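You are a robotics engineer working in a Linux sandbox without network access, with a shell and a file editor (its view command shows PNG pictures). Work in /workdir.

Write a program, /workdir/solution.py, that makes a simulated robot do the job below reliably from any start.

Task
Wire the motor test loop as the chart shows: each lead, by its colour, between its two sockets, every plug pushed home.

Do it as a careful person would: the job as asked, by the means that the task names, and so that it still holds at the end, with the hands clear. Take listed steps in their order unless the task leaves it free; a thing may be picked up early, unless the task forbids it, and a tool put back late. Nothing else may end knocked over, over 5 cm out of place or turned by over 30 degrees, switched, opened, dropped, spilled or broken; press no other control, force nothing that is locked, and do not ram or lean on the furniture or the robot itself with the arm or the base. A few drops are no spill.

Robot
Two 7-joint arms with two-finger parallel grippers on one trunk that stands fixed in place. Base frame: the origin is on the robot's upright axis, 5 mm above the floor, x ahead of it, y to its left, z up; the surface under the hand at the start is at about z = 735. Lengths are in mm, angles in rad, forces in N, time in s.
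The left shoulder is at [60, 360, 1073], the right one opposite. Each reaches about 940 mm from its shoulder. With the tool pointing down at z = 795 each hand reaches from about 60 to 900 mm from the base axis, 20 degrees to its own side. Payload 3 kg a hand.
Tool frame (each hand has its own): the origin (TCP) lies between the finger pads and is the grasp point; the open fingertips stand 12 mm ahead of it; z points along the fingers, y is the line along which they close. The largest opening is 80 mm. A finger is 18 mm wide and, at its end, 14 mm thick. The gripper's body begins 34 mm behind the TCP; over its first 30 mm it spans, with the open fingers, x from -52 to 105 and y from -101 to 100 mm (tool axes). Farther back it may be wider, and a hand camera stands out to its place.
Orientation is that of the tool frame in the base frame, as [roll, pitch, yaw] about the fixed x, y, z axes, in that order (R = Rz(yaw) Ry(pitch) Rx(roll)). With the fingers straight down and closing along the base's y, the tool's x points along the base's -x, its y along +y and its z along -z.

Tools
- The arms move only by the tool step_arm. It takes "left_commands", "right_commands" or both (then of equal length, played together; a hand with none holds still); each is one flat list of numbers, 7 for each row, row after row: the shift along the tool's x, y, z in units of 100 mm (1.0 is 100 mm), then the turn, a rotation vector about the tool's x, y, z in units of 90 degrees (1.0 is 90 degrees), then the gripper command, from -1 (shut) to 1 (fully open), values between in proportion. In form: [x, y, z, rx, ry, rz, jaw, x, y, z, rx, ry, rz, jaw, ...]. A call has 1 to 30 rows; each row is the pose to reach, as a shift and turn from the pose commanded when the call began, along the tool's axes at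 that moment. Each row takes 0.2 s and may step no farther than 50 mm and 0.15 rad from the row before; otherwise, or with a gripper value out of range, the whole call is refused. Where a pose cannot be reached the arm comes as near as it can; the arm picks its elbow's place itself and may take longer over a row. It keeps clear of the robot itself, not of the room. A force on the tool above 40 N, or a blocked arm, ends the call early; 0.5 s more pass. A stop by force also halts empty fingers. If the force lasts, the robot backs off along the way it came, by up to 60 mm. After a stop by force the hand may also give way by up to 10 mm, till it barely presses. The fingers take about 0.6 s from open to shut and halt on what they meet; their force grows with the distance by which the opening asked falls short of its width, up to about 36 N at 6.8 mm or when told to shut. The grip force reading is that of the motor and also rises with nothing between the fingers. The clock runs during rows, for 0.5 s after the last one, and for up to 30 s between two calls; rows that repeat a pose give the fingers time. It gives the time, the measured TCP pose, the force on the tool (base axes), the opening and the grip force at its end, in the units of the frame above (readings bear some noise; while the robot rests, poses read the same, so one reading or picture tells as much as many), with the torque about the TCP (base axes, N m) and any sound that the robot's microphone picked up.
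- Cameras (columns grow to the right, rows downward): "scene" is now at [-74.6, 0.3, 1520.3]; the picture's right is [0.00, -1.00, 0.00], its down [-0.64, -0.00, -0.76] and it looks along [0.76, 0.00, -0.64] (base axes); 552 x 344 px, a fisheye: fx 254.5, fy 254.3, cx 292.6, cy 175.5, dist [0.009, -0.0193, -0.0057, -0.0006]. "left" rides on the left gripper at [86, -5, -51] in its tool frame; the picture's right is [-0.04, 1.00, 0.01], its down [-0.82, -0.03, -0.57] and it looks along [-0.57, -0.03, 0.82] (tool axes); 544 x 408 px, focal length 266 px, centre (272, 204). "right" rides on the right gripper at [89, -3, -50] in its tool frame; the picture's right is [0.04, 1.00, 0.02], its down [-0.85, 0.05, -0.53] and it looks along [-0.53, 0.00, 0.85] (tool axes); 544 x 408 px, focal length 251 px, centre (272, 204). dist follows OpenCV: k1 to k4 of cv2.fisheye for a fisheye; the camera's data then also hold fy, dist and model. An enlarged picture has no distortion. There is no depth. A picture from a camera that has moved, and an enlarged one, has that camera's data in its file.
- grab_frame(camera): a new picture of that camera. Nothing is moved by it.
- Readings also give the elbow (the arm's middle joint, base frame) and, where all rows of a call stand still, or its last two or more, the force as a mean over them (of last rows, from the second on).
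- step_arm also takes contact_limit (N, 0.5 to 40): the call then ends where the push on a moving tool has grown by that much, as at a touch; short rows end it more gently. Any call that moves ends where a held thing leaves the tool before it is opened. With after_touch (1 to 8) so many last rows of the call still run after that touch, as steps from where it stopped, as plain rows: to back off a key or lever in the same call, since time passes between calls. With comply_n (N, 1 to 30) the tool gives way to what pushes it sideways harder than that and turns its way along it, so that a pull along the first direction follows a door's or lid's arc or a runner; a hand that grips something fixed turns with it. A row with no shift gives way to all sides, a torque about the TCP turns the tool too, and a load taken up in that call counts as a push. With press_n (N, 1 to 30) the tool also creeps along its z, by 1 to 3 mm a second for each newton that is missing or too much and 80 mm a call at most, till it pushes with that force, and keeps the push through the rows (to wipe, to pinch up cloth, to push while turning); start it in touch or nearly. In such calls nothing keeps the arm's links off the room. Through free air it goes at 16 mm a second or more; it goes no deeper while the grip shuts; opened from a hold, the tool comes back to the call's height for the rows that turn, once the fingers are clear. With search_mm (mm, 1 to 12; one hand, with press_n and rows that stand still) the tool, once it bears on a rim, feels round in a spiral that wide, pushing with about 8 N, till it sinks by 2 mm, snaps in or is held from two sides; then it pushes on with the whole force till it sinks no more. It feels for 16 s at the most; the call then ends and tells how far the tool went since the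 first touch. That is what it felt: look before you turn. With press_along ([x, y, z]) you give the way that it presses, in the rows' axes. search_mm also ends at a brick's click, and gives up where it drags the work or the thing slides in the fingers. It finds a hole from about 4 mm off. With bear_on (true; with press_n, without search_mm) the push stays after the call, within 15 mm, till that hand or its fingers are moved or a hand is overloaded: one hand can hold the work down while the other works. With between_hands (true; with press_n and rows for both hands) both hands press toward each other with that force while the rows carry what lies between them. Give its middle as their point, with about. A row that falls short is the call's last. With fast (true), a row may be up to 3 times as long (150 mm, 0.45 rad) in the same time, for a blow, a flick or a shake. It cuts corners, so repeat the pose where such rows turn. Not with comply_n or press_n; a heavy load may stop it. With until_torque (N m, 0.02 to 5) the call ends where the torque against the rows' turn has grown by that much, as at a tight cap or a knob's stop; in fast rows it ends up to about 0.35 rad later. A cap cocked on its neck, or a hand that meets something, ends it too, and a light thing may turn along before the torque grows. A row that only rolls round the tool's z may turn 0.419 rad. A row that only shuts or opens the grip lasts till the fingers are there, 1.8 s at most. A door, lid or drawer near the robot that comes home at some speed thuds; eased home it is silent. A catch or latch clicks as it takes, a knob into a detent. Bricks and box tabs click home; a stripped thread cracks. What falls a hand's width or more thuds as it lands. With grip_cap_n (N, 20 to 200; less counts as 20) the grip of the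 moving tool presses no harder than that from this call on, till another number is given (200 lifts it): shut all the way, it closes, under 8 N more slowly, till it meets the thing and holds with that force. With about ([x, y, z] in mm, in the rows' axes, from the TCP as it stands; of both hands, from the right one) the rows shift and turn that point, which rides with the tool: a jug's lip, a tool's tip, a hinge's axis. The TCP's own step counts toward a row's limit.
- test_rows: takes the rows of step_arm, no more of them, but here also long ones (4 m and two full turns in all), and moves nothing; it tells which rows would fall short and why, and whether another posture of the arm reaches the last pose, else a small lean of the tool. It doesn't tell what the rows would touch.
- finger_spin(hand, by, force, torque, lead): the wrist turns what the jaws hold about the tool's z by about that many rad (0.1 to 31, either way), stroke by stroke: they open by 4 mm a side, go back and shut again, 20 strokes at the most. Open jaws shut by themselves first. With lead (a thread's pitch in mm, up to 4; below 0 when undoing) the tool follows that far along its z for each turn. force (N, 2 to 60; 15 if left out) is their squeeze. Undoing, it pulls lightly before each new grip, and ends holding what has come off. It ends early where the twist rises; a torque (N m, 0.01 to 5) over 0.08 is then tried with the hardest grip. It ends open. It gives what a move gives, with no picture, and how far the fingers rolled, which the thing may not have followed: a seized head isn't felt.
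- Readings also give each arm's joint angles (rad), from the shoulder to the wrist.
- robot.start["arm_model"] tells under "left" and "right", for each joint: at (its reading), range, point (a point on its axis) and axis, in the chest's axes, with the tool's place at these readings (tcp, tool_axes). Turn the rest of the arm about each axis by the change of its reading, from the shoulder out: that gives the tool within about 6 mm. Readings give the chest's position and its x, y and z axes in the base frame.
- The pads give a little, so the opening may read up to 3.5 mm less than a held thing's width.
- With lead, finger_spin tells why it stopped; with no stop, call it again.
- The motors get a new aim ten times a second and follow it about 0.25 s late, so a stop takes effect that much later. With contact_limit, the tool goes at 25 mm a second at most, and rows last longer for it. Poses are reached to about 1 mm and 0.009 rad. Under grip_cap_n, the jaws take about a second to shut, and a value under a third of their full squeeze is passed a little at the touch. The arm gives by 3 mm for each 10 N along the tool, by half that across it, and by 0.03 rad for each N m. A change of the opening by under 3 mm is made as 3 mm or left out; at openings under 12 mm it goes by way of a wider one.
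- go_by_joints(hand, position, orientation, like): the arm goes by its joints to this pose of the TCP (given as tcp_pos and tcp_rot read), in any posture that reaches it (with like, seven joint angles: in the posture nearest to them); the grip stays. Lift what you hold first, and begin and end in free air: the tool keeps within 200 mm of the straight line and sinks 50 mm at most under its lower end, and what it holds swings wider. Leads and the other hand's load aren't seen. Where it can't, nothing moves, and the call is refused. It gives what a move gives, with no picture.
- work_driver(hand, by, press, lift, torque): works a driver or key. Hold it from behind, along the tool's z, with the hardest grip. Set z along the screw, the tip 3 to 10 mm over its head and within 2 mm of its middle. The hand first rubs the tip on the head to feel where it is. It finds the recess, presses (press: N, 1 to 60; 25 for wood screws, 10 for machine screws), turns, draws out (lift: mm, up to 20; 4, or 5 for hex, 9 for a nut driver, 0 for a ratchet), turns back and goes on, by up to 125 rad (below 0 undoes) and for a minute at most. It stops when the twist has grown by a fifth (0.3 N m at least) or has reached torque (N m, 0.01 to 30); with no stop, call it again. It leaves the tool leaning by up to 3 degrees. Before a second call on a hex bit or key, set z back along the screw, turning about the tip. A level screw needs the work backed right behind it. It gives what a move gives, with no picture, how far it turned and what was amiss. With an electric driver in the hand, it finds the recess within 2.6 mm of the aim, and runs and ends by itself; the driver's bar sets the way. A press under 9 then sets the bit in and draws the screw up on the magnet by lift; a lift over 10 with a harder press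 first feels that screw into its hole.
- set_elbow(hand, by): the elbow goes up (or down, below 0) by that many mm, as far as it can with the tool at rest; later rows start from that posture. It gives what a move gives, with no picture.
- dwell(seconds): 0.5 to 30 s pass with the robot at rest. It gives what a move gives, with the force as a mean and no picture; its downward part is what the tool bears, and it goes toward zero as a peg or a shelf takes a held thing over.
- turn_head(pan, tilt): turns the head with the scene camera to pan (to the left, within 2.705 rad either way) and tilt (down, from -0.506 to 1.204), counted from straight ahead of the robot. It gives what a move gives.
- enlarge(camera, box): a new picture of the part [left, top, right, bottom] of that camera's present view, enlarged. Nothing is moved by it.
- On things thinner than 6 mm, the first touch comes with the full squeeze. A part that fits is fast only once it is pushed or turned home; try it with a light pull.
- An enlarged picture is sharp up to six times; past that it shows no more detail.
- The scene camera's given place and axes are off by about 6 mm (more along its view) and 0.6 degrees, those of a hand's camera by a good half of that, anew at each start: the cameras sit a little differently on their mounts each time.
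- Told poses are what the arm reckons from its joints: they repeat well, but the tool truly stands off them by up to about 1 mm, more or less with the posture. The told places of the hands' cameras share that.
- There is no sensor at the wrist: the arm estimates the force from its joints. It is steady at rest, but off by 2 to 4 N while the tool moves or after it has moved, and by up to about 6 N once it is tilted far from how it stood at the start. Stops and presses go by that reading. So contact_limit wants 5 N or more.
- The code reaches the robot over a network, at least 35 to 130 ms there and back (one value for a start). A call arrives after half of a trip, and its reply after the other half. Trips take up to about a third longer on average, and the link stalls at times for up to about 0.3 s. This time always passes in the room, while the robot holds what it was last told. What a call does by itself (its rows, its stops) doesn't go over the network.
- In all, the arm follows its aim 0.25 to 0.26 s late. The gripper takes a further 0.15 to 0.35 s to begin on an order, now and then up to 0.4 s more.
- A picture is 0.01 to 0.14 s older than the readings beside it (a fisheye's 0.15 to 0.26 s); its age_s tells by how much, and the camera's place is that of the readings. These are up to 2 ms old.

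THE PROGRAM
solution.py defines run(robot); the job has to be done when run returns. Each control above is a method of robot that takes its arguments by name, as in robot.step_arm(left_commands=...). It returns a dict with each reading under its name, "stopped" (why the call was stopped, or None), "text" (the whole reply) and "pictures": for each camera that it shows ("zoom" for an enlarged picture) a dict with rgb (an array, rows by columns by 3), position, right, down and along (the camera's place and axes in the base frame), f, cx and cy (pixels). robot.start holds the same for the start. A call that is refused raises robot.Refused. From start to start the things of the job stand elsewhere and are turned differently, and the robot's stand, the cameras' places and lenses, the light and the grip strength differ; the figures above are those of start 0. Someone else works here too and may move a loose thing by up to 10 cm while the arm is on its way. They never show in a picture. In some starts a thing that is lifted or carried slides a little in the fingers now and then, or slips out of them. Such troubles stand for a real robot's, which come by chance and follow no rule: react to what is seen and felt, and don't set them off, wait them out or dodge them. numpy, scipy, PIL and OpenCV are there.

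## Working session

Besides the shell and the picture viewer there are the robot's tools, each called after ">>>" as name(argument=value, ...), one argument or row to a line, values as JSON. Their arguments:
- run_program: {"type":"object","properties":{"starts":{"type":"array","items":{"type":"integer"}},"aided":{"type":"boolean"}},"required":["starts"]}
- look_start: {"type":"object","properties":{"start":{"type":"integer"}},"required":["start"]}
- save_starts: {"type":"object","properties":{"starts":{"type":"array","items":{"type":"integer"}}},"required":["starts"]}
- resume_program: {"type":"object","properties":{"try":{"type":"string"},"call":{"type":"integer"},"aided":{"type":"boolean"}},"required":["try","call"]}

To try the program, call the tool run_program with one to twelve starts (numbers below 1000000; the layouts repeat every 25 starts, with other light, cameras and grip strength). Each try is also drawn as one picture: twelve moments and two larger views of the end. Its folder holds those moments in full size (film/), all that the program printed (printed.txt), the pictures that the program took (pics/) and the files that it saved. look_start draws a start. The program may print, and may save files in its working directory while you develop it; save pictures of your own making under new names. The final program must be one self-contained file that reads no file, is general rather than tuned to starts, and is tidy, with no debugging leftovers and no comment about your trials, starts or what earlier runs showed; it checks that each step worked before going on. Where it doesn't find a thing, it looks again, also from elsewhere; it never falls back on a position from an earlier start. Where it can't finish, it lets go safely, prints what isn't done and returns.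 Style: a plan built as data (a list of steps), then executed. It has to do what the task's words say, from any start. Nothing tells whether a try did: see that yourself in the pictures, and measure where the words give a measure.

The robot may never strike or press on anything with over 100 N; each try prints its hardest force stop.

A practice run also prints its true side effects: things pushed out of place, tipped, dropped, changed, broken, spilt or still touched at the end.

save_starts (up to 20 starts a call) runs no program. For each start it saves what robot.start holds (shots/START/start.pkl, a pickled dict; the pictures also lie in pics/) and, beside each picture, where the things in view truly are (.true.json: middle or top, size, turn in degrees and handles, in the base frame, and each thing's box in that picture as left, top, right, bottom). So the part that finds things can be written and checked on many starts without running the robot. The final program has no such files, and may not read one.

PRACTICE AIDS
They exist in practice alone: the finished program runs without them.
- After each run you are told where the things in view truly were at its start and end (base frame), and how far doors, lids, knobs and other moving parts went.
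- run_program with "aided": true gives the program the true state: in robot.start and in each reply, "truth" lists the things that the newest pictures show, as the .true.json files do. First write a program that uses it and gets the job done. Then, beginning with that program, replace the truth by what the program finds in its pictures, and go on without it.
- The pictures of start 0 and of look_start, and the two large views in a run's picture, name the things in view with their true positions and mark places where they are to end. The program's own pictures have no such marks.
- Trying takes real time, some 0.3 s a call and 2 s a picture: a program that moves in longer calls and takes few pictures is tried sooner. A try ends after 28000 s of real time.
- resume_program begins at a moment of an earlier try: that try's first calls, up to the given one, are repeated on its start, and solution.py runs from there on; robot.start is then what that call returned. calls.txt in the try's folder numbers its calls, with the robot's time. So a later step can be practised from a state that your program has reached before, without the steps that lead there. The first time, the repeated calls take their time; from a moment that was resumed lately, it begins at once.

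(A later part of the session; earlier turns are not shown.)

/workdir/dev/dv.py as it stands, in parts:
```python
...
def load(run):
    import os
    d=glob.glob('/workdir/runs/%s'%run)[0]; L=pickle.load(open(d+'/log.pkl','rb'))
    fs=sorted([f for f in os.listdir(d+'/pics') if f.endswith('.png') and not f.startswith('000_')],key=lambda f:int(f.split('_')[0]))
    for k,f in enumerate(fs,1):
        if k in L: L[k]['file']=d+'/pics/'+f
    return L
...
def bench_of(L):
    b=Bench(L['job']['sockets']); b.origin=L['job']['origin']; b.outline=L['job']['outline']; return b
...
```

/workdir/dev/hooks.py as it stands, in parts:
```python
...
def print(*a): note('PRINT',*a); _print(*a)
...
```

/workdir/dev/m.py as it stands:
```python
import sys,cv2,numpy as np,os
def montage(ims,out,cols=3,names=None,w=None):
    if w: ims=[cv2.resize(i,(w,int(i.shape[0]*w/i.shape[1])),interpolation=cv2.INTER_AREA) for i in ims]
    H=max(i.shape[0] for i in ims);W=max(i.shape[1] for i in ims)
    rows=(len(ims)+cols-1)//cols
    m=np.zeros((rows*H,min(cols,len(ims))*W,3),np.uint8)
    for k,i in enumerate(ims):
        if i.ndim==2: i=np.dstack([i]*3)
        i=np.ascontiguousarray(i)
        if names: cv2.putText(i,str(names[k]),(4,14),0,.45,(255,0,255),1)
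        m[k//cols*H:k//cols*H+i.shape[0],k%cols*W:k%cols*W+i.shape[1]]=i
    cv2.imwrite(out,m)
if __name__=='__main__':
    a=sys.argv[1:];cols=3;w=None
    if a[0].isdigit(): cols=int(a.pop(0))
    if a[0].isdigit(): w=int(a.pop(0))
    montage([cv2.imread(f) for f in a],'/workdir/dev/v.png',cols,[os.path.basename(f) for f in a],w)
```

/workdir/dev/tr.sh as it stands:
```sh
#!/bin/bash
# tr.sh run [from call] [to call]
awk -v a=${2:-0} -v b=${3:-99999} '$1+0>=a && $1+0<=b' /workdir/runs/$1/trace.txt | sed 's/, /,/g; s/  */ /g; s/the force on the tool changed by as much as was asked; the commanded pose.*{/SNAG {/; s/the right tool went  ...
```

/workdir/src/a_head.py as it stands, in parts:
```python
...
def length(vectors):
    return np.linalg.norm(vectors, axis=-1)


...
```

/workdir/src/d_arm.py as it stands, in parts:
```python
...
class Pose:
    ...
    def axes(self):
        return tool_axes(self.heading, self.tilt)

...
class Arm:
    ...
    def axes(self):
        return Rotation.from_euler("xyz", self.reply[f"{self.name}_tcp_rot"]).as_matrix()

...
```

```bash
cd /workdir && dev/tr.sh 031_start16 | grep -n -B8 -A8 "out of reach" | head -60; echo ------; dev/tr.sh 031_start14 | grep -B6 -A2 "PRINT" | head -70
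```

```text
53-268 496 took rise 0.4 op 9.5 grip 43
54-280 550 insert p67 True nose -0.3 [[-10.4,1.3,-0.4],[-4.5,2.2,1.1]]
55-282 556 push True [[5.7,-0.3,-1.0],[5.6,-0.5,-1.2]]
56-286 561 seat p68 3 True -0.2 [[-211,341,5,90],[-10,108,33,90]]
57-293 567 == p71 red L at [-219,341] lead -1 hand -1 tilt 30 op 22 front 19 cost 0.0/0.0 -> socket 1
58-293 567 saw [([-211,340],-1,0.92)] [[-211,341,5,90],[-10,108,33,90]]
59-296 572 do p72 red L at [-219,341] lead -4 hand -4 tilt 30 op 22 front 19 cost 0.0/0.0 -> socket 1
60-302 582 took rise 0.2 op 9.5 grip 43
61:307 593 reply {'left hand out of reach,approached as far as the arm can': 'row 3 (row 3: joint 5,6 at its end (1 is at the shoulder); short by 14.0 mm and 0.0 rad)'} [0.3
62:307 593 PRINT red lead: the left arm did not get there (out of reach); trying again
63-313 598 PRINT red lead: a plug is not in its socket; trying again
64-313 598 seat p76 1 False None [[-60,241,6,84],[-11,107,33,90]]
65:315 600 reply {'left hand out of reach,approached as far as the arm can': 'row 4 (row 4: joint 5,6 at its end (1 is at the shoulder); short by 21.0 mm and 0.105 rad)'} [-
66:317 602 reply {'left hand out of reach,approached as far as the arm can': 'row 1 (row 1: joint 5,6 at its end (1 is at the shoulder); short by 28.0 mm and 0.122 rad)'} [-
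67:319 604 reply {'left hand out of reach,approached as far as the arm can': 'row 1 (row 1: joint 5,6 at its end (1 is at the shoulder); short by 24.0 mm and 0.105 rad)'} [-
68-324 608 == p79 red L at [-68,244] lead -23 hand -23 tilt 30 op 22 front 19 cost 0.2/0.2 -> socket 1
69-324 608 saw [([-60,241],-22,0.87)] [[-60,241,6,84],[-11,107,33,90]]
70-327 614 do p80 red L at [-68,243] lead -21 hand -21 tilt 30 op 22 front 19 cost 0.1/0.1 -> socket 1
71-333 624 took rise 0.4 op 9.2 grip 43
72-342 644 insert p82 True nose -0.5 [[-13.5,0.5,0.5],[-5.2,0.9,-1.2]]
73-344 649 push True [[5.5,-0.2,-0.4],[5.4,-0.2,-0.6]]
74-348 654 seat p83 1 True -0.5 [[-11,237,33,89],[-11,107,33,90]]
75-355 662 == p86 yellow L at [-193,279] lead 93 hand 93 tilt 30 op 22 front 19 cost 0.0/1.3 -> socket 2 top [-103,280] land [-155,0] -28
------
130 245 == p37 green L at [-92,239] lead 117 hand 142 tilt 0 op 25 front 107 cost 1.0/4.8 -> lay [-182,379] 120
130 245 saw [([-24,-140],-76,0.89),([-101,306],52,0.83)] [[-101,306,5,90],[-24,-141,5,90]]
133 249 do p38 green L at [-100,247] lead 144 hand 144 tilt 0 op 15 front 96 cost 0.8/4.6 -> lay [-182,379] 120
139 259 took rise -0.1 op 2.3 grip 27
140 265 reply 7 (left hand): SNAG {} [1.8,-2.6,-0.9] 2.3
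141 266 reply 2 (left hand): SNAG {} [5.1,-2.7,-2.7] 2.3
148 277 PRINT green lead: it is caught on something; trying again
155 281 == p41 green L at [-122,272] lead 99 hand 99 tilt 0 op 15 front 65 cost 0.5/4.1 -> lay [-194,379] 120
155 281 saw [([-44,-121],-97,0.9),([-95,317],51,0.81)] [[-95,317,5,90],[-45,-122,5,90]]
--
437 840 seat p96 7 True -0.5 [[-10,-154,33,91]]
444 846 == p99 blue R at [-273,-187] lead -40 hand -40 tilt 30 op 22 front 19 cost 0.0/0.5 -> socket 5 top [-103,-190] land [-105,-210] -26
444 846 saw [([-208,253],100,0.91),([-267,-193],-39,0.82)] [[-210,253,5,90]]
447 850 do p100 blue R at [-273,-188] lead -40 hand -20 tilt 30 op 28 front 19 cost 1.0/1.5 -> socket 5 top [-103,-190] land [-105,-210] -26
453 861 took rise -0.1 op 9.8 grip 27
454 867 reply 6 (right hand): the held thing left the tool; the commanded pose is now the measured one {'heard': 'thud'} [-2.6,-0.4,-2.1] 0.0
454 867 PRINT blue lead: the fingers do not hold it (they are 0.0 mm apart); trying again
466 882 == p103 blue R at [-240,-229] lead -44 hand -44 tilt 30 op 22 front 19 cost 0.0/0.5 -> socket 5 top [-103,-230] land [-105,-210] -26
466 882 saw [([-204,235],73,0.88),([-235,-235],-44,0.84)] [[-205,235,5,90]]
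--
536 1020 seat p119 4 True -0.2 [[-11,284,33,90],[-11,23,33,90]]
538 1021 seat p120 6 True 0.0 [[-11,-107,33,90],[-10,-284,33,90]]
543 1031 seat p121 5 True -0.5 [[-11,-24,33,90]]
545 1033 seat p122 7 True -0.7 [[-10,-154,33,90]]
547 1034 seat p123 8 True -0.5 [[-10,-237,33,90]]
549 1036 seat p124 9 True 0.0 [[-11,-107,33,90],[-10,-284,33,90]]
552 1041 PRINT All leads are connected.
552 1041 real time 1529
```

```bash
cd /workdir && for s in 6 10 11 13 14 16 18 19; do echo "== $s"; grep -E "insert|push " runs/031_start$s/trace.txt | sed 's/, /,/g; s/  */ /g' | cut -c1-200; done; diff <(sed -n '/^def fit_plug/,/^def finger_shift/p' runs/031_start10/solution.py | head -30) <(sed -n '/^def fit_plug/,/^def finger_shift/p' src/b_view.py)
```

```text
== 6
 84 155 insert p26 True nose 0.5 [[-6.4,-0.9,-0.3]]
 86 161 push True [[7.3,-0.6,-0.2],[7.2,-0.3,-0.2]]
138 236 insert p37 True nose -0.5 [[-6.7,0.6,0.4]]
140 241 push True [[6.7,-0.1,0.0],[6.6,-0.1,0.1]]
195 363 insert p48 True nose -0.2 [[-8.1,-1.1,1.1],[-2.3,-1.7,2.7]]
197 368 push True [[7.6,-0.5,-0.2],[7.2,-0.0,-0.6]]
226 424 insert p55 True nose -0.7 [[-8.8,-1.3,0.1],[-3.3,-1.1,-0.8]]
228 430 push True [[4.0,-0.5,0.4],[3.8,-0.4,0.4]]
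259 507 insert p62 True nose -0.0 [[-10.1,0.5,0.2],[-4.5,0.7,1.5]]
261 513 push True [[8.4,0.1,-1.1],[8.2,-0.4,-1.1]]
289 561 insert p69 True nose -0.5 [[-8.0,-0.6,0.9]]
291 567 push True [[8.6,-0.7,-1.1],[8.5,-0.7,-1.1]]
322 654 insert p76 True nose -0.3 [[-9.0,0.4,0.6],[-3.4,0.8,2.9]]
324 659 push True [[8.7,-0.6,-0.5],[8.5,-1.0,-0.8]]
353 716 insert p83 True nose 0.8 [[-9.1,-0.7,0.4],[-3.9,-1.2,1.7]]
355 722 push True [[5.4,-0.3,-0.7],[5.2,0.5,-0.4]]
387 800 insert p90 True nose -0.5 [[-14.2,0.4,0.3],[-5.1,0.4,3.2]]
389 805 push True [[6.4,-0.5,-1.0],[6.2,-0.8,-1.1]]
== 10
167 271 insert p57 True nose 1.5 [[-14.1,0.8,-0.2],[-6.1,1.0,0.5]]
169 277 push True [[5.4,-0.0,0.1],[5.3,-0.2,-0.2]]
197 317 insert p64 True nose -0.5 [[-6.5,0.2,0.7]]
199 322 push True [[6.5,-0.4,0.0],[6.4,-0.3,-0.1]]
229 392 insert p71 True nose 0.0 [[-4.8,-0.4,-0.2]]
231 398 push True [[5.2,0.2,0.2],[5.0,0.7,0.0]]
260 464 insert p78 True nose -0.3 [[-10.5,0.7,0.7],[-4.4,1.3,1.5]]
262 470 push True [[5.1,-0.1,-0.7],[5.0,-0.2,-0.8]]
293 552 insert p85 True nose 0.5 [[-10.4,-0.5,-0.8],[-4.4,-0.5,0.5]]
295 558 push True [[4.6,-0.0,-0.1],[4.5,0.5,-0.4]]
323 598 insert p92 True nose 3.0 [[-4.6,-0.4,0.3]]
325 604 push True [[4.6,-0.3,0.3],[4.4,-0.5,-0.1]]
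357 690 insert p99 True nose -1.0 [[-8.5,0.4,0.8],[-3.1,0.8,2.1]]
359 696 push True [[2.8,0.0,0.0],[2.7,-0.2,-0.2]]
388 759 insert p106 True nose 2.0 [[-10.6,-0.1,0.1],[-5.1,0.6,2.6]]
390 765 push True [[4.9,-0.8,-0.4],[4.8,-0.9,-0.6]]
421 835 insert p113 True nose 2.5 [[-5.9,-0.7,0.3]]
423 840 push True [[5.9,0.2,0.0],[5.7,0.4,-0.4]]
452 900 insert p120 True nose -0.5 [[-13.4,0.6,-0.0],[-4.8,0.4,2.3]]
454 906 push True [[5.1,0.4,-0.5],[5.0,0.5,-0.7]]
== 11
108 201 insert p30 True nose -0.5 [[-13.9,0.4,0.3],[-3.7,0.1,0.8]]
110 206 push True [[4.0,0.1,-0.7],[4.0,0.2,-0.8]]
139 254 insert p37 True nose 1.7 [[-10.0,-0.3,-1.1],[-5.1,0.8,0.3]]
141 260 push True [[5.3,-0.1,-0.5],[5.3,-0.2,-0.6]]
171 332 insert p44 True nose 7.5 [[-5.2,-0.1,-0.4]]
173 338 push True [[6.4,-0.4,0.0],[6.3,-0.2,-0.2]]
202 389 insert p51 True nose -0.5 [[-12.6,-0.5,0.4],[0.2,-0.4,0.8]]
204 395 push True [[0.3,-0.1,-0.2],[0.3,-0.1,-0.3]]
236 481 insert p58 True nose 3.5 [[-9.8,-0.4,-0.1],[-5.0,-0.4,2.6]]
238 486 push True [[5.0,0.1,-0.3],[4.9,0.2,-0.6]]
267 544 insert p65 True nose 0.0 [[-10.6,-0.4,0.4],[-4.4,0.8,1.5]]
270 553 push True [[1.3,-1.4,0.2],[4.9,-1.3,-0.8],[4.8,-1.4,-0.9]]
300 621 insert p72 True nose 0.3 [[-5.3,0.2,0.2]]
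302 627 push True [[5.1,0.2,0.1],[5.0,-0.0,-0.1]]
331 685 insert p79 True nose 0.3 [[-13.8,-0.7,-0.4],[-4.5,-0.6,-0.7]]
334 694 push True [[2.9,-0.1,0.3],[5.0,-0.1,0.3],[4.8,-0.1,0.5]]
391 817 insert p90 True nose 1.0 [[-5.5,0.4,-0.2]]
393 823 push True [[5.6,0.0,0.0],[5.6,-0.1,0.2]]
422 869 insert p97 True nose 0.3 [[-9.2,0.1,-0.1],[-4.9,1.0,-1.4]]
424 875 push True [[5.7,-0.2,0.9],[5.7,-0.4,0.9]]
== 13
 84 166 insert p26 True nose 5.8 [[-10.0,0.4,-0.5],[-2.3,1.1,0.2]]
 86 172 push True [[13.8,-0.5,0.4],[13.8,-0.7,0.4]]
139 246 insert p37 True nose 0.2 [[-13.8,0.3,-0.1],[-4.7,0.0,0.4]]
141 251 push True [[5.1,0.6,-0.1],[5.0,0.8,-0.3]]
172 322 insert p44 True nose -0.2 [[-10.4,0.2,-0.2],[-5.0,0.7,1.1]]
174 328 push True [[6.2,-0.1,-1.2],[6.1,0.0,-1.4]]
203 375 insert p51 True nose 0.8 [[-10.1,0.6,0.1],[-4.1,1.4,1.2]]
205 381 push True [[6.0,-0.8,-1.1],[5.8,-0.6,-1.2]]
261 489 insert p62 True nose 0.8 [[-13.0,0.6,0.6],[-4.9,0.5,0.9]]
263 494 push True [[5.6,-0.1,-0.6],[5.4,0.4,-1.0]]
291 533 insert p69 True nose -1.0 [[-5.5,0.4,0.3]]
293 538 push True [[6.2,0.1,-0.1],[6.1,0.1,-0.4]]
323 606 insert p76 True nose -0.2 [[-4.9,-0.3,-0.7]]
325 612 push True [[6.9,-0.2,0.1],[6.8,-0.3,-0.1]]
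378 693 insert p87 True nose 0.7 [[-13.3,0.2,-0.1],[-5.5,-0.1,0.5]]
380 698 push True [[6.1,0.4,-0.6],[6.0,0.8,-0.5]]
411 773 insert p94 True nose 0.0 [[-13.3,0.2,0.3],[-4.4,1.3,1.5]]
413 779 push True [[5.7,-0.5,-0.2],[5.6,-0.4,-0.4]]
441 820 insert p101 True nose 0.3 [[-5.2,0.0,-0.2]]
443 826 push True [[5.0,-0.1,-0.2],[4.9,-0.3,-0.1]]
== 14
 86 167 insert p26 True nose -1.0 [[-9.6,-0.2,-0.9],[-4.7,0.3,0.5]]
 88 172 push True [[5.5,-0.7,-0.9],[5.3,-0.4,-1.0]]
117 228 insert p33 True nose -1.7 [[-10.5,-0.4,-0.5],[-4.1,0.1,0.8]]
119 234 push True [[5.3,0.0,-1.1],[5.2,-0.2,-1.2]]
225 417 insert p52 True nose -0.5 [[-14.9,-0.8,-0.8],[-5.1,-1.1,-0.6]]
227 422 push True [[7.0,0.7,0.4],[6.9,0.8,0.4]]
256 479 insert p59 True nose 1.3 [[-8.1,0.5,0.7],[-2.1,1.1,1.4]]
258 484 push True [[3.4,-0.2,-0.7],[3.2,-0.1,-1.0]]
312 598 insert p70 True nose -1.3 [[-6.9,-0.1,-0.3]]
314 604 push True [[6.7,-0.2,0.0],[6.6,-0.0,0.0]]
366 682 insert p81 True nose -0.5 [[-6.0,0.2,-0.7]]
368 688 push True [[7.7,-0.3,-0.5],[7.7,-0.5,-0.5]]
400 773 insert p88 True nose -1.3 [[-9.5,-0.3,-0.2],[-4.2,0.3,0.7]]
402 779 push True [[4.7,-0.5,-0.8],[4.7,-0.5,-1.0]]
431 830 insert p95 True nose 0.0 [[-9.4,0.7,1.1],[-3.8,1.1,-0.3]]
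433 836 push True [[4.3,0.1,0.1],[4.1,-0.4,0.0]]
487 953 insert p106 True nose 0.7 [[-13.2,0.4,0.7],[-4.0,0.8,-0.2]]
489 959 push True [[5.0,-0.0,0.9],[4.8,-0.4,0.7]]
517 996 insert p113 True nose 3.7 [[-5.7,0.5,0.6]]
519 1002 push True [[5.6,-0.1,-0.2],[5.5,-0.1,-0.3]]
== 16
 86 176 insert p27 True nose 2.3 [[-10.5,0.6,-0.1],[-3.7,1.1,0.8]]
 88 182 push True [[5.9,-0.2,-0.8],[5.9,-0.4,-0.8]]
118 232 insert p34 True nose -1.0 [[-15.5,-0.6,-0.2],[-8.0,1.1,1.1],[-5.1,1.0,-0.3]]
120 238 push True [[4.7,-0.9,-0.5],[4.6,-0.7,-0.7]]
176 355 insert p45 True nose -0.0 [[-11.2,1.0,0.8],[-4.9,0.9,2.8]]
178 361 push True [[6.8,0.4,-1.6],[6.8,0.1,-1.6]]
207 417 insert p52 True nose -0.5 [[-10.0,0.8,0.3],[-3.9,1.6,1.9]]
209 422 push True [[5.9,-0.5,-0.6],[5.8,-0.7,-1.0]]
280 550 insert p67 True nose -0.3 [[-10.4,1.3,-0.4],[-4.5,2.2,1.1]]
282 556 push True [[5.7,-0.3,-1.0],[5.6,-0.5,-1.2]]
342 644 insert p82 True nose -0.5 [[-13.5,0.5,0.5],[-5.2,0.9,-1.2]]
344 649 push True [[5.5,-0.2,-0.4],[5.4,-0.2,-0.6]]
375 721 insert p89 True nose -0.5 [[-13.9,0.1,-0.6],[-3.5,0.7,0.0]]
377 726 push True [[3.7,0.3,-0.2],[3.6,0.8,-0.1]]
406 780 insert p96 True nose 1.2 [[-9.4,0.7,0.7],[-4.4,1.4,3.3]]
408 785 push True [[5.9,-0.8,-0.9],[5.7,-1.2,-1.2]]
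465 920 insert p107 True nose -0.0 [[-9.6,1.0,-0.0],[-3.4,1.7,0.8]]
467 926 push True [[4.4,-0.3,-0.8],[4.4,-0.8,-0.8]]
496 982 insert p114 True nose -0.2 [[-9.6,0.5,0.1],[-3.7,1.1,1.3]]
498 988 push True [[5.6,-0.3,-1.2],[5.6,-0.4,-1.1]]
== 18
107 174 insert p30 True nose -1.2 [[-7.3,0.4,0.0]]
109 180 push True [[6.2,-0.3,-0.2],[6.1,-0.4,-0.3]]
144 247 insert p37 False nose 3.7 [[-14.2,0.0,0.1],[-10.1,-5.4,-1.2],[-10.4,-5.5,-0.3],[-10.3,-5.2,1.5],[-10.0,-5.2,3.1],[-9.6,-5.7,4.6],[-9.7,-5.6,-3.6],[-9.7,-5.5,-4.9]]
152 274 insert p38 False nose -1.5 [[-15.5,0.4,4.7],[-13.7,3.2,9.9]]
160 300 insert p39 False nose -2.5 [[-14.4,0.5,-5.1],[-12.7,3.6,0.4]]
195 364 insert p45 False nose -4.3 [[-17.6,-0.8,1.1],[-17.4,-2.7,6.9]]
203 391 insert p46 False nose -2.0 [[-15.4,-0.5,4.0],[-15.1,-3.1,9.5]]
239 456 insert p53 False nose -0.8 [[-13.9,0.2,-0.0],[-13.6,-2.6,5.1]]
247 482 insert p54 False nose -1.0 [[-13.6,-0.2,4.9],[-13.3,5.6,6.1]]
261 524 insert p55 False nose -1.2 [[-13.8,-0.0,-4.8],[-10.4,0.6,-11.8],[-10.2,0.4,-10.8],[-9.6,0.4,-8.9],[-9.0,0.6,-7.2],[-8.2,0.5,-5.8],[-9.3,0.2,-7.9],[-9.7,0.3,-8.1]]
296 591 insert p61 False nose -4.5 [[-17.7,-0.4,0.4],[-17.4,5.4,2.5]]
304 617 insert p62 False nose -5.0 [[-18.0,-0.3,4.8],[-17.9,-3.3,10.3]]
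318 658 insert p63 False nose -2.0 [[-14.8,0.5,-5.2],[-10.8,0.0,-12.2],[-10.8,0.1,-12.2],[-10.8,0.2,-12.2],[-10.8,0.2,-12.2],[-10.8,0.2,-12.2],[-10.0,1.7,-19.3],[-9.4,1.7,-20.8]]
353 728 insert p69 False nose -1.2 [[-13.8,0.3,-0.2],[-13.3,5.8,2.5]]
361 755 insert p70 False nose -1.7 [[-13.8,0.3,4.1],[-13.5,5.2,7.0]]
375 797 insert p71 False nose -1.5 [[-13.3,0.2,-4.2],[-12.1,5.6,-5.0],[-12.4,5.6,-2.7],[-12.2,5.7,-1.2],[-12.2,5.7,0.4],[-11.8,5.8,1.8],[-12.1,6.5,-4.4],[-12.1,6.6,-6.1]]
410 862 insert p77 False nose -1.5 [[-14.7,0.4,-0.4],[-13.1,6.1,-0.2]]
418 889 insert p78 False nose -1.7 [[-13.1,-0.2,4.2],[-12.8,4.9,6.9]]
426 916 insert p79 False nose -2.2 [[-13.2,-0.9,-4.0],[-12.7,-2.6,1.1]]
462 981 insert p85 True nose -2.5 [[-16.3,0.1,-0.2],[-8.3,1.2,0.5],[-7.9,1.4,0.0]]
464 987 push True [[6.3,-0.5,-0.8],[6.2,-0.5,-0.9]]
494 1051 insert p92 True nose -1.2 [[-6.5,0.3,-0.1]]
496 1057 push True [[8.9,-0.0,0.5],[8.7,0.0,0.5]]
548 1135 insert p103 True nose -1.5 [[-6.2,-0.1,0.5]]
550 1140 push True [[6.3,0.1,-1.2],[6.2,0.2,-1.2]]
581 1224 insert p110 True nose 1.7 [[-9.9,-0.5,-0.1],[-4.2,0.8,1.4]]
583 1230 push True [[11.3,-0.5,-0.7],[11.0,-0.4,-0.7]]
612 1284 insert p117 True nose -0.8 [[-13.4,0.2,0.4],[-4.6,0.5,0.7]]
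614 1289 push True [[4.6,-0.7,-0.6],[4.6,-0.7,-0.8]]
644 1358 insert p124 True nose -0.3 [[-6.3,0.1,0.6]]
646 1363 push True [[6.9,0.1,0.0],[6.8,0.1,0.1]]
674 1407 insert p131 True nose -1.2 [[-7.0,0.4,-0.7]]
676 1413 push True [[6.5,-0.1,0.0],[6.4,-0.1,-0.1]]
731 1512 insert p142 True nose -1.5 [[-7.8,0.4,-0.8]]
733 1517 push True [[5.9,-0.3,0.1],[5.7,-0.1,-0.1]]
762 1562 insert p149 True nose -2.5 [[-14.2,0.5,-1.1],[-6.4,1.0,-2.5]]
765 1571 push True [[4.2,-0.3,0.5],[7.9,-0.5,1.0],[7.9,-0.6,1.1]]
== 19
 85 150 insert p27 True nose -0.8 [[-6.3,-0.7,-0.3]]
 87 156 push True [[6.3,0.1,0.0],[6.2,0.1,-0.2]]
116 199 insert p34 True nose -1.0 [[-12.4,-0.3,0.3],[-4.6,-1.9,1.7]]
118 204 push True [[5.0,0.2,-0.5],[4.8,-0.0,-0.7]]
173 325 insert p45 True nose -0.5 [[-13.6,1.1,0.6],[-4.4,0.8,-0.5]]
175 331 push True [[3.5,0.3,-0.2],[3.5,0.3,-0.1]]
204 390 insert p52 True nose -0.5 [[-10.1,1.4,0.2],[-4.3,1.7,1.5]]
206 395 push True [[4.3,-0.0,-0.5],[4.2,-0.0,-0.7]]
237 479 insert p59 True nose 0.3 [[-10.4,1.5,0.4],[-5.6,2.1,1.7]]
239 485 push True [[5.0,-0.6,-0.1],[4.8,-0.8,-0.5]]
268 529 insert p66 True nose 0.0 [[-9.4,-1.0,0.5],[-5.3,-1.2,-1.8]]
270 534 push True [[6.0,-0.7,0.9],[5.9,-0.6,0.7]]
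301 603 insert p73 True nose -0.2 [[-5.8,-0.7,0.9]]
303 608 push True [[5.9,-0.5,-0.8],[5.8,-0.2,-1.1]]
332 668 insert p80 True nose -0.5 [[-10.8,1.3,0.3],[-4.1,2.6,1.5]]
334 673 push True [[4.1,-0.8,-0.6],[4.0,-1.1,-0.8]]
367 766 insert p87 True nose 1.0 [[-10.5,-1.0,0.6],[-5.1,-1.8,2.6]]
369 772 push True [[5.1,1.2,-0.5],[5.1,1.1,-0.6]]
398 827 insert p94 True nose -0.0 [[-12.2,-0.8,0.4],[-1.8,-1.4,0.4]]
400 833 push True [[2.1,0.7,0.3],[1.9,1.0,0.0]]
1,3c1,2
< def fit_plug(view, colour, front, heading, outline, reach):
<     """The barrel's front of a level plug of this colour, within reach of front along its axis; else None."""
<     axes = np.array([along(heading), across(heading)])
---
> def fit_plug(view, expected, outline, reach):
>     """The level plug that is seen within reach of the expected one, along its axis; else None."""
5,10d3
<     edges, outward = outline[:, :2] @ axes, outline[:, 2:] @ axes
<     sights = front + edges - view.origin
<     bulge = np.sqrt(PLUG_RADIUS ** 2 - outline[:, 1] ** 2) * (outline[:, 0] <= 0) * np.abs(sights @ axes[0] / sights[:, 2])
<     edges += np.outer(bulge * outline[:, 2], axes[0])
<     tries = front + grid(np.arange(-reach, reach, 0.25), np.arange(-3, 3, 0.25)) @ axes
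<     outside, inside = (view.project(tries[:, None] + edges + side * 0.45 * outward) for side in (1, -1))
12,16c5,20
<     contrast = length(np.stack([pick_pixels(c, outside) - pick_pixels(c, inside) for c in channels], -1))
<     scores = np.sqrt(np.minimum(contrast / 6, 1)).mean(1)
<     front = tries[scores.argmax()]
<     misfits = colour_misfits(view, view.project(front + grid(outline[:4, 0], [-3.5, -1.5, 1.5, 3.5]) @ axes))
<     return front if scores.max() > 0.45 and COLOURS[misfits.argmin()] == colour else None
---
>     fits = []
>     for heading in expected.heading + np.radians(np.arange(-6, 6.1, 1.5)):
>         axes = np.array([along(heading), across(heading)])
>         edges, outward = outline[:, :2] @ axes, outline[:, 2:] @ axes
>         sights = expected.front + edges - view.origin
>         bulge = np.sqrt(PLUG_RADIUS ** 2 - outline[:, 1] ** 2) * np.abs(sights @ axes[0] / sights[:, 2])
>         edges += np.outer(bulge * (outline[:, 0] <= 0) * outline[:, 2], axes[0])
>         tries = expected.front + grid(np.arange(-reach, reach, 0.25), np.arange(-3, 3, 0.25)) @ axes
>         outside, inside = (view.project(tries[:, None] + edges + side * 0.45 * outward) for side in (1, -1))
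>         contrast = length(np.stack([pick_pixels(c, outside) - pick_pixels(c, inside) for c in channels], -1))
>         scores = np.sqrt(np.minimum(contrast / 6, 1)).mean(1)
>         fits.append(Plug(expected.colour, tries[scores.argmax()], heading, scores.max()))
>     plug = max(fits, key=lambda fit: fit.score)
>     patch = plug.behind(-outline[:4, None, :1]) + np.outer([-3.5, -1.5, 1.5, 3.5], across(plug.heading))
>     colour = COLOURS[colour_misfits(view, view.project(patch)).argmin()]
>     return plug if plug.score > 0.45 and colour == plug.colour else None
20,30d23
< def fit_plug(v,c,f,h,o,r):
<     g=_fp(v,c,f,h,o,r); _S['fit']=None if g is None else round(float((g-f)@along(h))-5*(o is TAIL_OUTLINE),1); return g
< _wrap(Job,'plug_in')
< _wrap(Job,'insert',lambda j,arm,s,home,l:_S.update(home=home.position,path=[]),lambda j,r,*a:(note('   insert p%d'%_S['pic'],r,'nose',_S['fit'],_S['path'][3:]),_S.update(home=None)))
< _wrap(Job,'check_seat',None,lambda j,r,l,n:note('   seat p%d'%_S['pic'],n,n in l.seated and l.seated[n].is_home,_S['fit'],_tp(j,l.colour)))
< _wrap(Job,'push',lambda j,arm,s:_S.update(home=arm.position,path=[]),lambda j,r,*a:(note('   push',r,_S['path']),_S.update(home=None)))
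< _wrap(Job,'push_again',lambda j,arm,n,g:note('   PUSH HOME',n,g))
< _wrap(Job,'inspect',lambda j:note('   INSPECT'))
< PREPARATION=[replace(p,action=getattr(Job,_NAMES[p.action])) for p in PREPARATION]
< _run=run
< def run(robot):
```

```bash
cd /workdir && dev/tr.sh 031_start18 110 470 | grep -v insert | head -70; cat > dev/t11.py <<'E'
exec(open('/workdir/dev/dv.py').read())
L=load(sys.argv[1]); b=bench_of(L)
for k in sorted(x for x in L if isinstance(x,int)):
    p=L[k]
    if p['ctx']=='plug_in' and 'pose' in p and p['truth']:
        pos,ax=p['pose']
        o=min([o for o in p['truth'] if 'plug' in o['name']],key=lambda o:length(np.array(o['centre'])-pos),default=None)
        if o and k-1 in L and L[k-1]['ctx']=='plug_in': print(k,p['cam'],o['name'],(np.array(o['centre'])-pos)@b.axes.T,{a:v for a,v in o.items() if a in('tilt','yaw','turn')},p['opening'])
E
python3 dev/t11.py 031_start18; python3 - <<'E'
exec(open('/workdir/dev/dv.py').read())
L=load('031_start18'); print([o for o in L[37]['truth']][:3])
E
```

```text
113 184 seat p31 6 True 1.0 [[-188,-261,5,90],[-11,-108,31,90]]
120 189 == p34 green R at [-197,-258] lead -23 hand -61 tilt 30 op 40 front 19 cost 2.7/2.7 -> socket 9
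120 189 saw [([-190,-262],-22,0.76)] [[-188,-261,5,90],[-11,-108,31,90]]
123 192 do p35 green R at [-196,-259] lead -22 hand -60 tilt 30 op 40 front 19 cost 2.1/2.1 -> socket 9
129 202 took rise 0.1 op 8.8 grip 29
162 305 PRINT green lead: the plug does not go in; trying again
177 323 == p42 green R at [-170,-310] lead -48 hand -48 tilt 30 op 22 front 19 cost 0.0/0.0 -> socket 9
177 323 saw [([-164,-316],-47,0.8)] [[-166,-314,8,102],[-11,-108,31,90]]
180 326 do p43 green R at [-171,-308] lead -55 hand -55 tilt 30 op 22 front 19 cost 0.0/0.0 -> socket 9
186 336 took rise 0.1 op 9.2 grip 29
206 395 PRINT green lead: the plug does not sit well in the fingers; trying again
221 413 == p50 green R at [-185,-305] lead -46 hand -46 tilt 44 op 22 front 19 cost 1.4/1.4 -> socket 9
221 413 saw [([-179,-310],-45,0.83)] [[-180,-309,8,101],[-11,-108,31,90]]
224 416 do p51 green R at [-185,-303] lead -52 hand -52 tilt 44 op 22 front 19 cost 1.4/1.4 -> socket 9
230 426 took rise 0.0 op 9.2 grip 29
263 528 PRINT green lead: the plug does not go in; trying again
278 547 == p58 green R at [-196,-292] lead -36 hand -36 tilt 30 op 22 front 19 cost 0.8/0.8 -> socket 9
278 547 saw [([-190,-296],-35,0.82)] [[-191,-295,8,101],[-11,-108,31,90]]
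281 550 do p59 green R at [-197,-290] lead -40 hand -40 tilt 30 op 22 front 19 cost 0.8/0.8 -> socket 9
287 561 took rise -0.1 op 9.2 grip 29
320 663 PRINT green lead: the plug does not go in; trying again
335 683 == p66 green R at [-209,-280] lead -36 hand -36 tilt 44 op 22 front 19 cost 1.4/1.4 -> socket 9
335 683 saw [([-202,-284],-35,0.81)] [[-203,-283,8,101],[-11,-108,31,90]]
338 687 do p67 green R at [-209,-279] lead -40 hand -40 tilt 44 op 22 front 19 cost 1.4/1.4 -> socket 9
344 698 took rise -0.1 op 9.2 grip 29
377 801 PRINT green lead: the plug does not go in; trying again
392 819 == p74 green R at [-63,-231] lead 1 hand 1 tilt 44 op 22 front 19 cost 0.6/0.6 -> socket 9
392 819 saw [([-55,-231],0,0.77)] [[-55,-228,6,94],[-11,-108,31,90]]
395 823 do p75 green R at [-62,-230] lead 3 hand 3 tilt 44 op 22 front 19 cost 0.6/0.6 -> socket 9
401 833 took rise 0.4 op 9.2 grip 29
428 920 PRINT green lead: the plug does not go in; trying again
443 938 == p82 green R at [-64,-220] lead 5 hand 25 tilt 30 op 28 front 19 cost 1.5/1.5 -> socket 9
443 938 saw [([-56,-219],5,0.79)] [[-56,-217,6,96],[-11,-108,31,90]]
446 943 do p83 green R at [-64,-220] lead 8 hand 28 tilt 30 op 28 front 19 cost 1.6/1.6 -> socket 9
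452 953 took rise 0.0 op 9.2 grip 29
464 987 push True [[6.3,-0.5,-0.8],[6.2,-0.5,-0.9]]
468 992 seat p86 9 True 1.5 [[-11,-282,31,89],[-11,-107,31,90]]
30 right green plug [  9.4   0.6 -10.7] {'yaw': -95.0, 'tilt': 90} 9.2
37 right green plug [ 14.4   0.  -11.8] {'yaw': -93.0, 'tilt': 90} 8.8
38 right green plug [11.4  0.4 -7.3] {'yaw': -24.0, 'tilt': 113} 8.8
39 right green plug [11.2  0.1 -5.9] {'yaw': -19.0, 'tilt': 119} 8.8
45 right green plug [10.1  0.1 -7.7] {'yaw': 38.0, 'tilt': 102} 9.2
46 right green plug [ 9.6  0.8 -7.5] {'yaw': 35.0, 'tilt': 103} 9.2
47 right green plug [ 9.4  1.  -7.2] {'yaw': 34.0, 'tilt': 103} 9.2
53 right green plug [ 9.7  0.1 -7.7] {'yaw': 34.0, 'tilt': 101} 9.2
54 right green plug [10.1  0.2 -6.8] {'yaw': 30.0, 'tilt': 103} 9.2
55 right green plug [ 9.7  0.8 -6.3] {'yaw': 26.0, 'tilt': 106} 9.2
61 right green plug [ 9.7  0.1 -7.4] {'yaw': 35.0, 'tilt': 101} 9.2
62 right green plug [ 9.   0.7 -7.9] {'yaw': 32.0, 'tilt': 102} 9.2
63 right green plug [ 9.1  0.6 -7.3] {'yaw': 32.0, 'tilt': 103} 9.2
69 right green plug [ 9.9  0.  -7.7] {'yaw': 25.0, 'tilt': 101} 9.2
70 right green plug [ 8.8  0.8 -7. ] {'yaw': 21.0, 'tilt': 103} 9.2
71 right green plug [ 9.3  0.8 -6.8] {'yaw': 19.0, 'tilt': 105} 9.2
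77 right green plug [ 9.8  0.7 -9.4] {'yaw': 65.0, 'tilt': 94} 9.2
78 right green plug [ 8.4  0.4 -7.6] {'yaw': 25.0, 'tilt': 106} 9.2
79 right green plug [ 7.9 -0.1 -7.3] {'yaw': 21.0, 'tilt': 109} 9.2
85 right green plug [10.3  0.6 -9.4] {'yaw': -69.0, 'tilt': 94} 9.2
92 left black plug [  9.6   0.  -13. ] {'yaw': 66.0, 'tilt': 91} 8.5
103 left black plug [  8.9  -0.9 -10.3] {'yaw': -84.0, 'tilt': 87} 8.8
110 left red plug [ 14.5  -0.2 -12.5] {'yaw': 86.0, 'tilt': 90} 8.5
117 left red plug [ 9.9 -0.7 -9.7] {'yaw': 81.0, 'tilt': 87} 9.2
124 left yellow plug [  9.7  -0.8 -10.7] {'yaw': -95.0, 'tilt': 90} 8.8
131 right yellow plug [  8.9   0.7 -10.8] {'yaw': -98.0, 'tilt': 90} 9.2
142 right blue plug [  9.6   0.5 -11.3] {'yaw': -90.0, 'tilt': 90} 9.2
149 right blue plug [  9.1   0.2 -11.3] {'yaw': -94.0, 'tilt': 90} 8.8
[{'name': 'red test lead', 'centre': [643.0, 83.0, 743.0], 'corners': [[637.0, 304.0, 746.0], [648.0, -138.0, 746.0], [648.0, -138.0, 746.0], [637.0, 304.0, 746.0]], 'top_z': 746.0}, {'name': 'red plug', 'centre': [637.0, 326.0, 746.0], 'size': [10.0, 10.0, 48.0], 'yaw': 120.0, 'tilt': 90, 'foot_top_z': [741.0, 751.0]}, {'name': 'red plug', 'centre': [648.0, -159.0, 746.0], 'size': [10.0, 10.0, 48.0], 'yaw': 177.0, 'tilt': 90, 'foot_top_z': [740.0, 751.0]}]
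```

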